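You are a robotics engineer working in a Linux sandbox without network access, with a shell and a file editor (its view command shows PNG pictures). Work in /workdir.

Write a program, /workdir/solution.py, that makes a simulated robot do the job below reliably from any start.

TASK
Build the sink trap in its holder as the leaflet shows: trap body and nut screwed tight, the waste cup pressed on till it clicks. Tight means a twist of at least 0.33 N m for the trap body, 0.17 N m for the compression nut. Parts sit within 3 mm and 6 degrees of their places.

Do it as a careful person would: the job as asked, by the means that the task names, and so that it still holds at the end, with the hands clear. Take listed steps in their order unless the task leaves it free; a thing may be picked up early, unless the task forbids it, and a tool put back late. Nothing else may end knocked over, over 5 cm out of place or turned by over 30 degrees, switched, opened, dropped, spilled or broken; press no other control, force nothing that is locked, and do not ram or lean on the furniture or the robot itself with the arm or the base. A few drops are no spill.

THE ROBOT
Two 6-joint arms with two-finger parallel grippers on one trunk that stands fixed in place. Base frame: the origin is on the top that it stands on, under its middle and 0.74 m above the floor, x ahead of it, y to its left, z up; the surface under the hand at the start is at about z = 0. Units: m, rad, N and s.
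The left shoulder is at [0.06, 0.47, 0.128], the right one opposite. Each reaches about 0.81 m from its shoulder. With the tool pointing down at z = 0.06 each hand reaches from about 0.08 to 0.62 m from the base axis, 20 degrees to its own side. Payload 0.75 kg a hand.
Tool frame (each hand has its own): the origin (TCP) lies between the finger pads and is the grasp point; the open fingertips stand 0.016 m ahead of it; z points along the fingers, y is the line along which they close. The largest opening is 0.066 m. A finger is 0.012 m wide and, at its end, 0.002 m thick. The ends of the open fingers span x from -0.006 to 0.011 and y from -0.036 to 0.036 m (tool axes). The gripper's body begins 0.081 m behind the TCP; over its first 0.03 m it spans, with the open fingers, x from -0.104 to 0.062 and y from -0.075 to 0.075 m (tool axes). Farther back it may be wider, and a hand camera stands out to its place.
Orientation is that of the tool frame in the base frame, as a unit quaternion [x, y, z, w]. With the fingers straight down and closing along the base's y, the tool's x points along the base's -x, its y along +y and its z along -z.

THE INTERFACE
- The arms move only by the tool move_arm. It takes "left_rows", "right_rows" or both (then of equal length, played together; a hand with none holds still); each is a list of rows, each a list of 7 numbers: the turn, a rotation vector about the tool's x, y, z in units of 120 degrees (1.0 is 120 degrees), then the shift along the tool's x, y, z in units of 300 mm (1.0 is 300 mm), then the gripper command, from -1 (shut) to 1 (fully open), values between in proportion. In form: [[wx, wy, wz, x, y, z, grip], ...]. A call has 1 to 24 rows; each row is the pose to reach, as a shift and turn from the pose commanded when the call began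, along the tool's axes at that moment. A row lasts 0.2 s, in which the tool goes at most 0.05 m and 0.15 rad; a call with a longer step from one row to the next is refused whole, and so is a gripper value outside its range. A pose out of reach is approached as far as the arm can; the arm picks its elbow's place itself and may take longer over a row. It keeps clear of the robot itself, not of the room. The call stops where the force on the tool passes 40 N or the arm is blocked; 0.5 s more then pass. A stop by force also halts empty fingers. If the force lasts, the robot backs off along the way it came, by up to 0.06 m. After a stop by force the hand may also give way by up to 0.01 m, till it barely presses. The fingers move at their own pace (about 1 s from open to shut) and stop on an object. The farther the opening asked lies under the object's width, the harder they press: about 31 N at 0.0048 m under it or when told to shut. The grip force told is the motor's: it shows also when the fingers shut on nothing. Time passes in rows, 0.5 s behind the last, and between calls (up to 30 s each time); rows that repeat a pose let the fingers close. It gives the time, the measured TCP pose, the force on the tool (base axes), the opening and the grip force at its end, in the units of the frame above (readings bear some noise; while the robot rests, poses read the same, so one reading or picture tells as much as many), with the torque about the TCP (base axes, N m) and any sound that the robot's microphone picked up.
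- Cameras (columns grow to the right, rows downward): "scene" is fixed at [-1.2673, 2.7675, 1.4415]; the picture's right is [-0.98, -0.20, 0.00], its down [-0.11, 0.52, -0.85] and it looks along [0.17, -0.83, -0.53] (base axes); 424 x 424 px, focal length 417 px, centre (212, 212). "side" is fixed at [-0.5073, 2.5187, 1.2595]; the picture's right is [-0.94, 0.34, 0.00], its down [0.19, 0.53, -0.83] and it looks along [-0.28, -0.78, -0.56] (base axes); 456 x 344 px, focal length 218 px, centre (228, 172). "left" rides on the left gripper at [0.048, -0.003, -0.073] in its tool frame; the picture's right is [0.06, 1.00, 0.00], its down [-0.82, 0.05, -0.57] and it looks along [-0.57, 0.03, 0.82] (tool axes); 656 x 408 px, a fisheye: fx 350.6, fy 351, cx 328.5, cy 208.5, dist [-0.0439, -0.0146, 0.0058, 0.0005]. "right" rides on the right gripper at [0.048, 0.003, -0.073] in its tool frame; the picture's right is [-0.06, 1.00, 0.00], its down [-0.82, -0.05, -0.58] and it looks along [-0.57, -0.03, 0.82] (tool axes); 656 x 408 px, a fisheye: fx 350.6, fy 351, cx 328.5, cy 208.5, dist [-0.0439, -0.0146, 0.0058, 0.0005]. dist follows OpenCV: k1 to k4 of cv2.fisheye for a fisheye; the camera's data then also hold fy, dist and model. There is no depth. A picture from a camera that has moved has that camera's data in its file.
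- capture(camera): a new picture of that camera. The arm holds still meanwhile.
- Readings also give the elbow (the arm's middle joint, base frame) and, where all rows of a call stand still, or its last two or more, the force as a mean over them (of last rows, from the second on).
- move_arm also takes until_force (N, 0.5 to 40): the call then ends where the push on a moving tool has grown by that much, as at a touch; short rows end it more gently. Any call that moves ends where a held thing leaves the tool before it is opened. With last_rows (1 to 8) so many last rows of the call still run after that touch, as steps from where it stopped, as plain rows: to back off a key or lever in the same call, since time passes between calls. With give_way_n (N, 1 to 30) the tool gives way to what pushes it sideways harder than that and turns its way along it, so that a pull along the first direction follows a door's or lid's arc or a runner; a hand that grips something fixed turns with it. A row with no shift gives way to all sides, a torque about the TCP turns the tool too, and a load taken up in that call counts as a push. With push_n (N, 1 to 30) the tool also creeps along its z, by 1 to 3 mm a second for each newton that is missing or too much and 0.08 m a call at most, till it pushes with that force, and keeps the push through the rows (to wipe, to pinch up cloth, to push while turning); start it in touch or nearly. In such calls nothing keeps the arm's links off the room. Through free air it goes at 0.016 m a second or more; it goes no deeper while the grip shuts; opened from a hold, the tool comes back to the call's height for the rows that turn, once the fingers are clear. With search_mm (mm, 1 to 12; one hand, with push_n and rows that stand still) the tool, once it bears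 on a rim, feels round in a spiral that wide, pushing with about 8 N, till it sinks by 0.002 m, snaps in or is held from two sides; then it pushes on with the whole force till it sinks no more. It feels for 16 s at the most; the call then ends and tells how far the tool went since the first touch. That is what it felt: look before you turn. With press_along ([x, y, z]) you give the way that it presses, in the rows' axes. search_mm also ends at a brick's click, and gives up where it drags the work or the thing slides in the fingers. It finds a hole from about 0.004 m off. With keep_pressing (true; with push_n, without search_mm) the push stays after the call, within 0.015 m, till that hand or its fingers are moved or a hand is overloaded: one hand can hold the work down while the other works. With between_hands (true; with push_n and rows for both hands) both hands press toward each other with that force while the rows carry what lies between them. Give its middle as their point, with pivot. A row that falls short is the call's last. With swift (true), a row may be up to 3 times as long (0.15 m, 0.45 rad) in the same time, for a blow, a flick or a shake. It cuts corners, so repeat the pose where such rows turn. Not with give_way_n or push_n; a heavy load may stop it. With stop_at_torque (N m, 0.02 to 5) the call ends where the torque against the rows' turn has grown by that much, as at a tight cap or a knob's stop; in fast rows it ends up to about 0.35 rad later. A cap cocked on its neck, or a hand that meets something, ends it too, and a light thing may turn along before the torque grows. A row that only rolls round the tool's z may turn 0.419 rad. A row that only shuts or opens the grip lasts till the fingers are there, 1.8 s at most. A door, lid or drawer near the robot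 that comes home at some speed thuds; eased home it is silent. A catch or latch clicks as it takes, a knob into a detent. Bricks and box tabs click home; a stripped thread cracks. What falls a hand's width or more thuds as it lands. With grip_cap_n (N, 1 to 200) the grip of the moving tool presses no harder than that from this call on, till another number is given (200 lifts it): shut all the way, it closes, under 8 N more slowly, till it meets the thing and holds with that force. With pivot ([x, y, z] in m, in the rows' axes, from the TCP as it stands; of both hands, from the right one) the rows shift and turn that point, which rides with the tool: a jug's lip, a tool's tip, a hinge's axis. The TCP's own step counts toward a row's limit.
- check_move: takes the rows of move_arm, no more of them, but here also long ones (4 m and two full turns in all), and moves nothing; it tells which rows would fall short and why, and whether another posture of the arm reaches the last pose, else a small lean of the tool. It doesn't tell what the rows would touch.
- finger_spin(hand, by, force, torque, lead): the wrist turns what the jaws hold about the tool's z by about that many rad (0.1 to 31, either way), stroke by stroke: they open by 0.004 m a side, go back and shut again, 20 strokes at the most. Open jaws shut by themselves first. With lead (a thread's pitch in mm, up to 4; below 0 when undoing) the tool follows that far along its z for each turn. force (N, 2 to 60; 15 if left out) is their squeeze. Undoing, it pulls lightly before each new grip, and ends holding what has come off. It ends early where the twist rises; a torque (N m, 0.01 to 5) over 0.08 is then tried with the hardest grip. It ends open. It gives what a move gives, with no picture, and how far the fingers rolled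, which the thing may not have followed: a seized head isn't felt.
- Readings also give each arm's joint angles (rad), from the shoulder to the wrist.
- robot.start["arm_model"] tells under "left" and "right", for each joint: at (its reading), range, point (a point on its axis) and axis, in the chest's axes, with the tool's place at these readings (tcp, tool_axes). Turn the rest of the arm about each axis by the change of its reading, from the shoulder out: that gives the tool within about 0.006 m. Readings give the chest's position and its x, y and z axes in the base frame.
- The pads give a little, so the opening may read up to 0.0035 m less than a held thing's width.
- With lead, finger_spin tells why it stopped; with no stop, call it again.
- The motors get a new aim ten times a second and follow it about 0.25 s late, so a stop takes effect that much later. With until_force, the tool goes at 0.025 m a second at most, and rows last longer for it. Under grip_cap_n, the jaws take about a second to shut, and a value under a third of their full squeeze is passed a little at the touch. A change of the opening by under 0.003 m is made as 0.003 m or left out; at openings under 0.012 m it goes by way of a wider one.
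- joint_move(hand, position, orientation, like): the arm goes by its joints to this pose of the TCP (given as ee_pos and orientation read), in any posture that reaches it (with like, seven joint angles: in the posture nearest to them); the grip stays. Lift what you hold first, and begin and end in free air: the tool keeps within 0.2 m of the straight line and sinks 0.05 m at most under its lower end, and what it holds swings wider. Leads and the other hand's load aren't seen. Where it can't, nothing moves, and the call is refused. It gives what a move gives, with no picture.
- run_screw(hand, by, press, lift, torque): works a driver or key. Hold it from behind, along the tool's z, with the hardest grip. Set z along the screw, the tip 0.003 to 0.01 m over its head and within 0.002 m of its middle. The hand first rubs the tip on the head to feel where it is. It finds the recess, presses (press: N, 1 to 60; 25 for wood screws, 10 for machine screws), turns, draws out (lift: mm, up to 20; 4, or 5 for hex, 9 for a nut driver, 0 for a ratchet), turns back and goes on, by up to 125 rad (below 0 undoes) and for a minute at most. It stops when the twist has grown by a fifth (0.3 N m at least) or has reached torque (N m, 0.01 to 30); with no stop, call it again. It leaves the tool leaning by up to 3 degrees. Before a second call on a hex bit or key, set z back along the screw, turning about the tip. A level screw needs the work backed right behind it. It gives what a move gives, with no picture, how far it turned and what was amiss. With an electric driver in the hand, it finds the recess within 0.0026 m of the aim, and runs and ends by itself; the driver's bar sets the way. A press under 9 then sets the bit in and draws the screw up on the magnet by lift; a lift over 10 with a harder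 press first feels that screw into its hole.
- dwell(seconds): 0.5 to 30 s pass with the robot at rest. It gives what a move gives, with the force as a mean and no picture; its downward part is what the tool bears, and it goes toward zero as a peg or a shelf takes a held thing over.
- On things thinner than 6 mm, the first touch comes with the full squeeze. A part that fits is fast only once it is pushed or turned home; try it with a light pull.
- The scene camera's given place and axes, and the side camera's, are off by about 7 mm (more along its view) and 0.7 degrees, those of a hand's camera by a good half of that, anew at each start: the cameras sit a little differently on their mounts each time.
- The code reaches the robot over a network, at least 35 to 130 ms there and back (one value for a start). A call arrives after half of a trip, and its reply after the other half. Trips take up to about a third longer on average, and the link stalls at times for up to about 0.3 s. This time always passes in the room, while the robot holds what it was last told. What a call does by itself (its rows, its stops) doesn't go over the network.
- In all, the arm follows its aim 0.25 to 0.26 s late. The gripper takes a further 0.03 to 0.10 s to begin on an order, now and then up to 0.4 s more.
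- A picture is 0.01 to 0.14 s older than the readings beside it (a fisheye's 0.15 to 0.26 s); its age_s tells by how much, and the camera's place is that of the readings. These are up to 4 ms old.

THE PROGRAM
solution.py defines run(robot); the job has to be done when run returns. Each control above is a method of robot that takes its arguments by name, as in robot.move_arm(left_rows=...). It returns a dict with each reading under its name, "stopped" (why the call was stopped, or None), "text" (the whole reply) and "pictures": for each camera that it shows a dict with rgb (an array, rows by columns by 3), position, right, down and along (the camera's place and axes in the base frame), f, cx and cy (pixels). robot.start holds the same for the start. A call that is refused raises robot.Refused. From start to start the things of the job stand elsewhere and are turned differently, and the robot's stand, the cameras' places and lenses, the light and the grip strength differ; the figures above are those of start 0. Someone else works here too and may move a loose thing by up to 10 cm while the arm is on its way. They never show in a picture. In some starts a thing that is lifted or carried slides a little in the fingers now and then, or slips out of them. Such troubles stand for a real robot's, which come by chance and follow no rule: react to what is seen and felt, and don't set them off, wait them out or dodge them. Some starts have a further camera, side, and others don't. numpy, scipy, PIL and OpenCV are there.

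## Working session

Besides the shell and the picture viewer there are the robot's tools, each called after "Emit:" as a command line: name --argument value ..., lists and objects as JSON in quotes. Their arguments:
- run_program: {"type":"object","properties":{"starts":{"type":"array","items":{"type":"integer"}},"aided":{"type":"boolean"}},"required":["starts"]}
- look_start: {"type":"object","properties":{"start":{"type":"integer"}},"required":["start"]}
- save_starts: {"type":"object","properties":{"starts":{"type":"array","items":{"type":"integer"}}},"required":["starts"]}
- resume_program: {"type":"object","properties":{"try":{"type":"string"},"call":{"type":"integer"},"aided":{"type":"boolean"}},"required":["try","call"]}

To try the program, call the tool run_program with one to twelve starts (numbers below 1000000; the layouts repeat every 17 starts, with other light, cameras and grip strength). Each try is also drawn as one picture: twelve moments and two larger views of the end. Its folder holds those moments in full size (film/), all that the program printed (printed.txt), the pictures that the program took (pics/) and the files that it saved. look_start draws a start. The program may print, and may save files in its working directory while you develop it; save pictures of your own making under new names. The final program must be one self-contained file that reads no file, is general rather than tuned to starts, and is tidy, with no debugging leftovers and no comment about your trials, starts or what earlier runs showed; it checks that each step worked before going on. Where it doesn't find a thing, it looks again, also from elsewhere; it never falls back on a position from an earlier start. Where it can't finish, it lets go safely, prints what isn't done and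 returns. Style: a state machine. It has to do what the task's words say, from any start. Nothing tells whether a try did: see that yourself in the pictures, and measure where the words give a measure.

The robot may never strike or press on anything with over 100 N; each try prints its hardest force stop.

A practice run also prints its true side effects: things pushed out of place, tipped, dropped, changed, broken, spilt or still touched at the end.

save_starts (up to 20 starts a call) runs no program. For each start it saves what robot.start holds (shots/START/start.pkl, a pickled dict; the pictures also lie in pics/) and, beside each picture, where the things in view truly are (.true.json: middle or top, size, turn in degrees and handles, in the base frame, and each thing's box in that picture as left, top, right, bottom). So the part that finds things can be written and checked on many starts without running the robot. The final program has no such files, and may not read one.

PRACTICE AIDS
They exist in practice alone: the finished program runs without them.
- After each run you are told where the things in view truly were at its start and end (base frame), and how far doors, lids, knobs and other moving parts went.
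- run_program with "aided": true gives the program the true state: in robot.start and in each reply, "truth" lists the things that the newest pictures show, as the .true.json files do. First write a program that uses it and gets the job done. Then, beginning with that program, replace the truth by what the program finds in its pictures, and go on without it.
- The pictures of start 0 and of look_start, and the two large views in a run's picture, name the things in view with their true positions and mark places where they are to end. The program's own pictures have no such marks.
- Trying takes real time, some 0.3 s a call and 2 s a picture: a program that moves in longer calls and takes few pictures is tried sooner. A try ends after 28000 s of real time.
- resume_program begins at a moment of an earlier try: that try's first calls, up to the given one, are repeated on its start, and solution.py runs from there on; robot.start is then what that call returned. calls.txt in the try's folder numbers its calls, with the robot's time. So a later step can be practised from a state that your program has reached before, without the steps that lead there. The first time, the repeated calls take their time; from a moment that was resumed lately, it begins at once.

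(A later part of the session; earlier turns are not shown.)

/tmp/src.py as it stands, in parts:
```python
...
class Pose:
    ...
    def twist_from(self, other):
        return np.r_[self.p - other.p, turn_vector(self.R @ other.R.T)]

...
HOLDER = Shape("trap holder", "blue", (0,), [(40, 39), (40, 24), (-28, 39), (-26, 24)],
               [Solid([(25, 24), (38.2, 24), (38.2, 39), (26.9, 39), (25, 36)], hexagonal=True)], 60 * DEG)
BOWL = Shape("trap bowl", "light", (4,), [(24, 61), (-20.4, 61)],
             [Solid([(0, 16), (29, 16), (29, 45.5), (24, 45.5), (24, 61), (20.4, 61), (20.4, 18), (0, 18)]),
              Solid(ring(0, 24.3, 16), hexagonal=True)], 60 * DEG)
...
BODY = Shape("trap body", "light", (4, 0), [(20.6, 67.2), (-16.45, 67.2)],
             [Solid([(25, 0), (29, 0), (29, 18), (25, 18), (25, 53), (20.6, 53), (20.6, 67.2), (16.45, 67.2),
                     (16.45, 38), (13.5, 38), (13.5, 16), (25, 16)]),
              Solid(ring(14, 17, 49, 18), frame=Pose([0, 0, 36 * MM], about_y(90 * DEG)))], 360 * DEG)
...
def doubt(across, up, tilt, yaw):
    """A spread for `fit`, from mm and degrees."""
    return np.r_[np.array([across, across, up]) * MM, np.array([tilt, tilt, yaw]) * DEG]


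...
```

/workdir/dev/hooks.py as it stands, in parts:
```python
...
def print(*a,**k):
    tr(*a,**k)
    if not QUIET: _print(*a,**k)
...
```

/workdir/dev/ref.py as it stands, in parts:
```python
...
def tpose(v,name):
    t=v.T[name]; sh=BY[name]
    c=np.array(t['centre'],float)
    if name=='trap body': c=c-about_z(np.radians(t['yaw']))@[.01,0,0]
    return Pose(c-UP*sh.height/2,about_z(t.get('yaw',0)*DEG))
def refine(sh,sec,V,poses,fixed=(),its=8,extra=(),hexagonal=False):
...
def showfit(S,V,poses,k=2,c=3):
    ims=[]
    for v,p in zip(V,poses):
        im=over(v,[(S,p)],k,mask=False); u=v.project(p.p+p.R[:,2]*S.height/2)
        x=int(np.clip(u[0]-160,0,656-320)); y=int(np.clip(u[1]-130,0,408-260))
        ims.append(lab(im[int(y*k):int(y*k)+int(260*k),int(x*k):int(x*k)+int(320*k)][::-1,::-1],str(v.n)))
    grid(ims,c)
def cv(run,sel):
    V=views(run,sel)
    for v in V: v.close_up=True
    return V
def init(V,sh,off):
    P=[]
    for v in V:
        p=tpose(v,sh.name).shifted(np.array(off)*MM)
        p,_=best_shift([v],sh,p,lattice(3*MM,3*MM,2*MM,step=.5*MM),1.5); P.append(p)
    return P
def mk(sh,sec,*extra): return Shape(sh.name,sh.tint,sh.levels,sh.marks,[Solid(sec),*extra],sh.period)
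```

View /tmp/a.png

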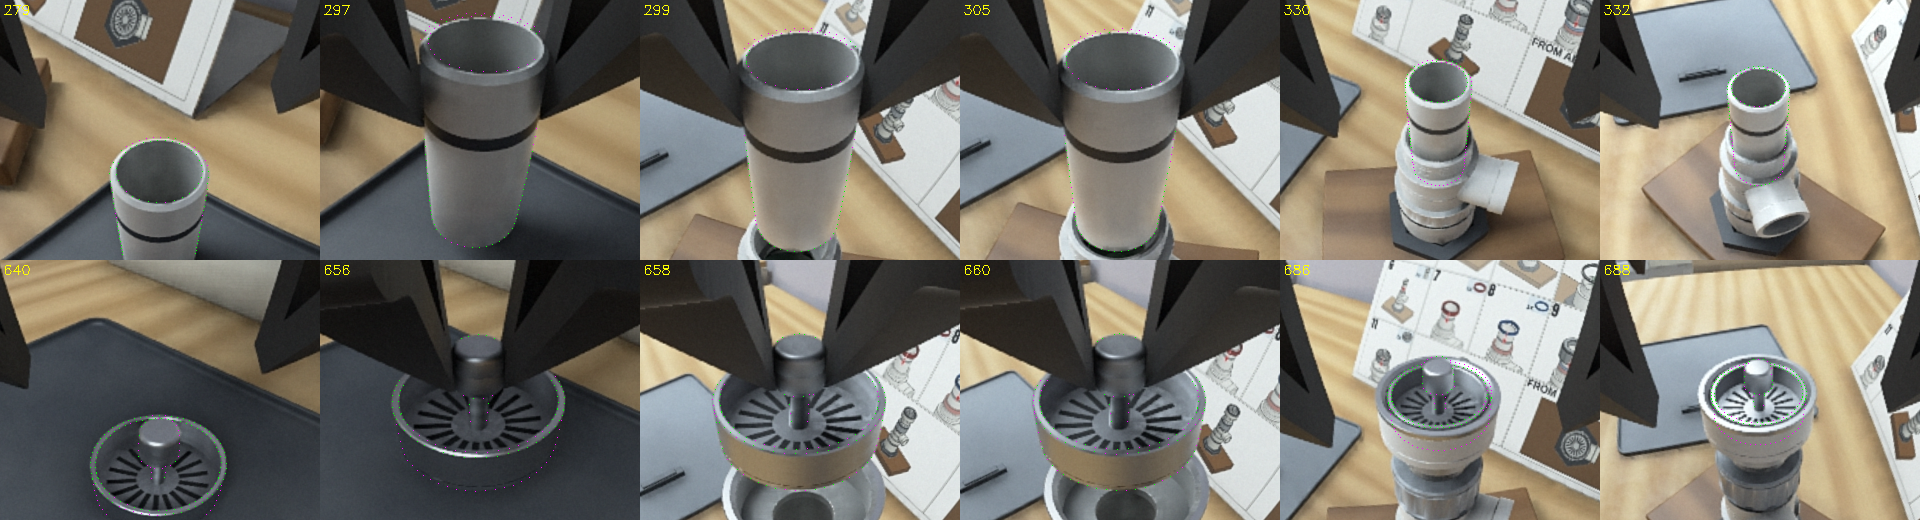

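```bash
cd /workdir/dev; OMP_NUM_THREADS=1 python3 -c "
from ref import *
np.set_printoptions(precision=1)
sec=[(0, 16), (29, 16), (29, 46), (24, 46), (24, 61),(23,62), (20.4, 62), (20.4, 18), (0, 18)]
V=cv('011',[48,50,52,63,65,78,87,89]); ex=BOWL.solids[1:]; P=init(V,mk(BOWL,sec,*ex),[4,-2,-.7])
for v in V[-2:]: v.screens=[(HOLDER,v.B.places[HOLDER])]
S,P=refine(BOWL,sec,V,P,fixed=[(1,0),(5,1)],extra=ex)
for v,p in zip(V,P): print(p.twist_from(tpose(v,BOWL.name))/doubt(1,1,1,1))
i=[0,1,3,5]; showfit(S,[V[k] for k in i],[P[k] for k in i],c=4,k=1.5); os.rename('/tmp/a.png','/tmp/b.png')
sec=[(25, 0), (29, 0), (29, 18), (25, 18), (25, 53), (20.6, 53), (20.6, 67),(19.6,68), (17.2, 68),(16.45,67),(16.45, 38), (13.5, 38), (13.5, 16), (25, 16)]
V=cv('015',[173,188,190,196])+cv('018',[210,212,274,276]); ex=BODY.solids[1:]; P=init(V,mk(BODY,sec,*ex),[4,-2,-.7])
S,P=refine(BODY,sec,V,P,fixed=[(1,1),(1,0),(7,1)],extra=ex)
for v,p in zip(V,P): print(p.twist_from(tpose(v,BODY.name))/doubt(1,1,1,1))
showfit(S,V,P,c=4,k=1.5)
cv2.imwrite('/tmp/a.png',np.vstack([cv2.imread('/tmp/b.png'),cv2.imread('/tmp/a.png')]))
"
```

```text
[ 0. 16.] [ 0. 16.] 0.00 0
[29. 16.] [29.  15.2] 0.87 202
[29. 46.] [29.1 44.7] 0.71 323
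[24. 46.] [23.9 46. ] 0.00 0
[24. 61.] [24.1 60.1] 0.81 156
[23. 62.] [22.3 62. ] 0.87 104
[20.4 62. ] [20.6 60.4] 0.87 145
[20.4 18. ] [20.4 18. ] 0.00 0
[ 0. 18.] [ 0. 18.] 0.00 0
[0.8 0.7 0.8 0.8 0.8 0.8 0.8 0.8]
[ 9.6 -4.7 -0.4 -0.5 -0.3 -1.1]
[ 9.8 -2.3 -0.7 -0.1 -0.3 -0.4]
[ 9.1 -3.  -1.6  0.1 -0.1 -5.3]
[ 8.2 -2.4 -1.5 -0.1  1.3 -0.6]
[ 7.  -2.9 -1.2 -0.5 -0.4  0.1]
[ 6.5 -3.9 -1.1 -0.2  0.  -0.7]
[ 5.2 -4.  -1.4 -0.5  0.1 -1. ]
[ 6.4 -3.8 -1.3 -0.1 -0.2  6.1]
[25.  0.] [25.  0.] 0.00 0
[29.  0.] [29.  0.] 0.74 124
[29. 18.] [29.2 18.1] 0.53 211
[25. 18.] [25.1 18. ] 0.00 0
[25. 53.] [25.2 52.3] 0.48 286
[20.6 53. ] [20.5 53. ] 0.00 0
[20.6 67. ] [20.7 67.2] 0.57 365
[19.6 68. ] [19.6 68. ] 0.00 0
[17.2 68. ] [17.5 68.1] 0.91 47
[16.4 67. ] [16.6 65.8] 0.59 89
[16.4 38. ] [16.4 38. ] 0.00 0
[13.5 38. ] [13.4 38.2] 0.48 119
[13.5 16. ] [12.  15.2] 0.23 51
[25. 16.] [25. 16.] 0.00 0
[0.6 0.5 0.3 0.4 0.7 0.6 0.7 0.6]
[ 7.7 -1.6 -2.   0.2  0.3 -1.1]
[ 7.8 -2.9 -1.6 -0.8  0.7 -1.2]
[ 4.  -2.2  0.2 -2.4 -0.3  0. ]
[ 7.6 -1.  -1.7 -0.  -2.5  1.1]
[ 5.6 -2.5 -1.7  0.3  0.1 -0.2]
[ 5.7 -2.6 -1.8 -0.1  0.4  0.2]
[ 5.3 -3.6 -2.6  0.2  0.1 -0.7]
[ 6.1 -3.  -2.7  0.   0.4 -0.4]
```

View /tmp/a.png

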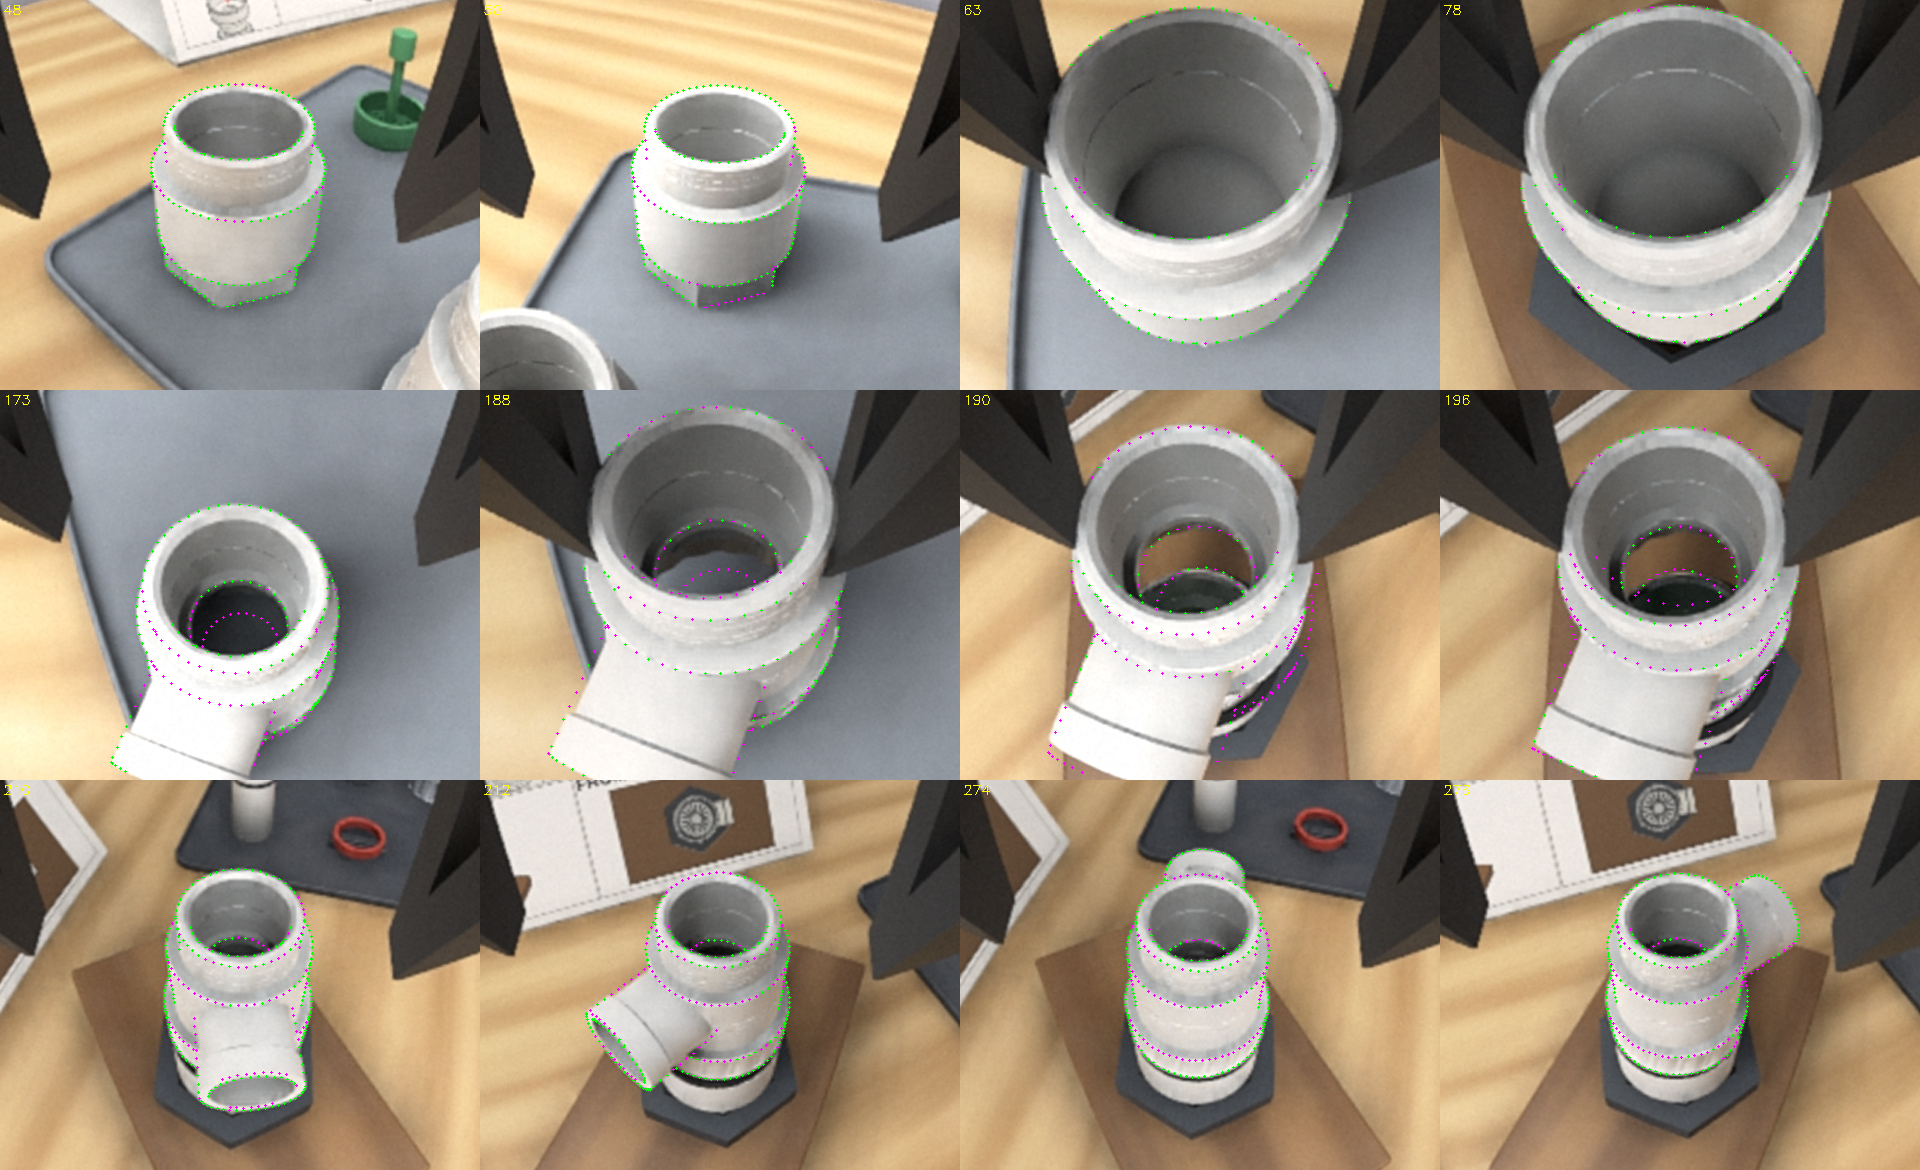

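```bash
cd /workdir; grep -E "stroke|tighten|#" runs/018_start0/trace.txt | sed 's/  */ /g' | cut -c1-170 | awk 'NR<60'; cat runs/018_start0/calls.txt | sed -n '1,3p'
```

```text
stroke 0.15223924348577977 -98.49144498298851 [ 7.8 -10.6 1.5] [0. 0.02 0.08] 0.04
stroke 0.1503296791141867 -98.49144498298851 [ 7.9 -10.2 2.1] [0.18 0.02 0.07] 0.0406
stroke 0.15191307973285223 -98.60603654201468 [ 4.7 -6. 1.5] [-0.1 -0.04 0.07] 0.0399
stroke 0.15172461572398968 -98.37685342396234 [ 4.9 -5.2 2.7] [0. 0.01 0.08] 0.0393
 #248 move_arm: stopped in row 21 (left hand): the torque grew by the amount asked; the commanded pose is now the measured one
stroke 0.1535824389360915 -68.69763963618571 [ 2.8 -4.5 1. ] [0.18 0.04 0.01] 0.0393
tighten -70.0154425649866 [-0.18 -0.1 0.01]
tighten -70.87487925768284 [-0.11 0.02 0.24]
tighten -72.70834420210146 [-0.21 -0.2 0.3 ]
tighten -73.91155557187619 [-0.22 -0.01 0.4 ]
tighten -75.68772473678175 [-0.04 0.1 0.43]
tighten -77.57848546071347 [-0.21 -0.17 0.46]
tighten -79.52654196415826 [0.03 0.09 0.48]
tighten -81.58919002662923 [-0.1 -0.12 0.43]
tighten -83.82372542763945 [-0.04 0.07 0.4 ]
tighten -88.17820467063369 [-0.14 -0.17 0.06]
tighten -89.61059915846076 [0.19 0.16 0.12]
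tighten -91.3867683233663 [0.19 0.14 0.14]
tighten -93.27752904729802 [0.31 0.06 0.18]
tighten -95.22558555074282 [0.24 0.2 0.22]
tighten -96.88716315662221 [-0.16 -0.23 0.27]
tighten -98.72062810104084 [-0.24 -0.19 0.29]
 #267 move_arm: stopped in row 1 (left hand): the held thing left the tool; the commanded pose is now the measured one
tighten -102.50214954890427 [0.03 0.09 0.01]
tighten -104.22102293429674 [0.15 0.13 0. ]
tighten -106.22637521725463 [-0.1 -0.16 0.01]
tighten -108.11713594118635 [-0.13 -0.01 -0.01]
 #393 move_arm: heard: thud | stopped in row 6 (right hand): the held thing left the tool; the commanded pose is now the measured one
 #410 move_arm: stopped in row 1 (right hand): the held thing left the tool; the commanded pose is now the measured one
stroke 0.16024500876074843 -98.89251543958008 [ 3.7 -5.7 8. ] [0.06 0.15 0.05] 0.0517
stroke 0.15317487162251928 -98.89251543958008 [ 2.8 -4.4 3.6] [-0.12 -0.02 0.03] 0.0517
stroke 0.15182379138906735 -98.89251543958008 [ 5.1 -6.7 1.4] [0.12 0.1 0.08] 0.0503
stroke 0.14963374315756833 -99.00710699860625 [ 6.3 -8.9 2.6] [0.1 0.1 0.07] 0.0518
 #547 move_arm: stopped in row 18 (left hand): the torque grew by the amount asked; the commanded pose is now the measured one
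stroke 0.1494811626677907 -33.689918353692406 [-2.9 4.5 -0.3] [-0.2 -0.19 -0.02] 0.0515
tighten -35.12231284151946 [0.04 0.07 0. ]
tighten -37.01307356545118 [0.21 0.11 0.03]
tighten -38.67465117133057 [0.08 0.05 0.05]
tighten -39.591383643539885 [-0.24 -0.09 0.25]
tighten -41.02377813136694 [-0.27 -0.14 0.32]
 #623 move_arm: heard: snap
1 1.4 s move_arm
2 3.4 s move_arm
3 4.5 s move_arm
```

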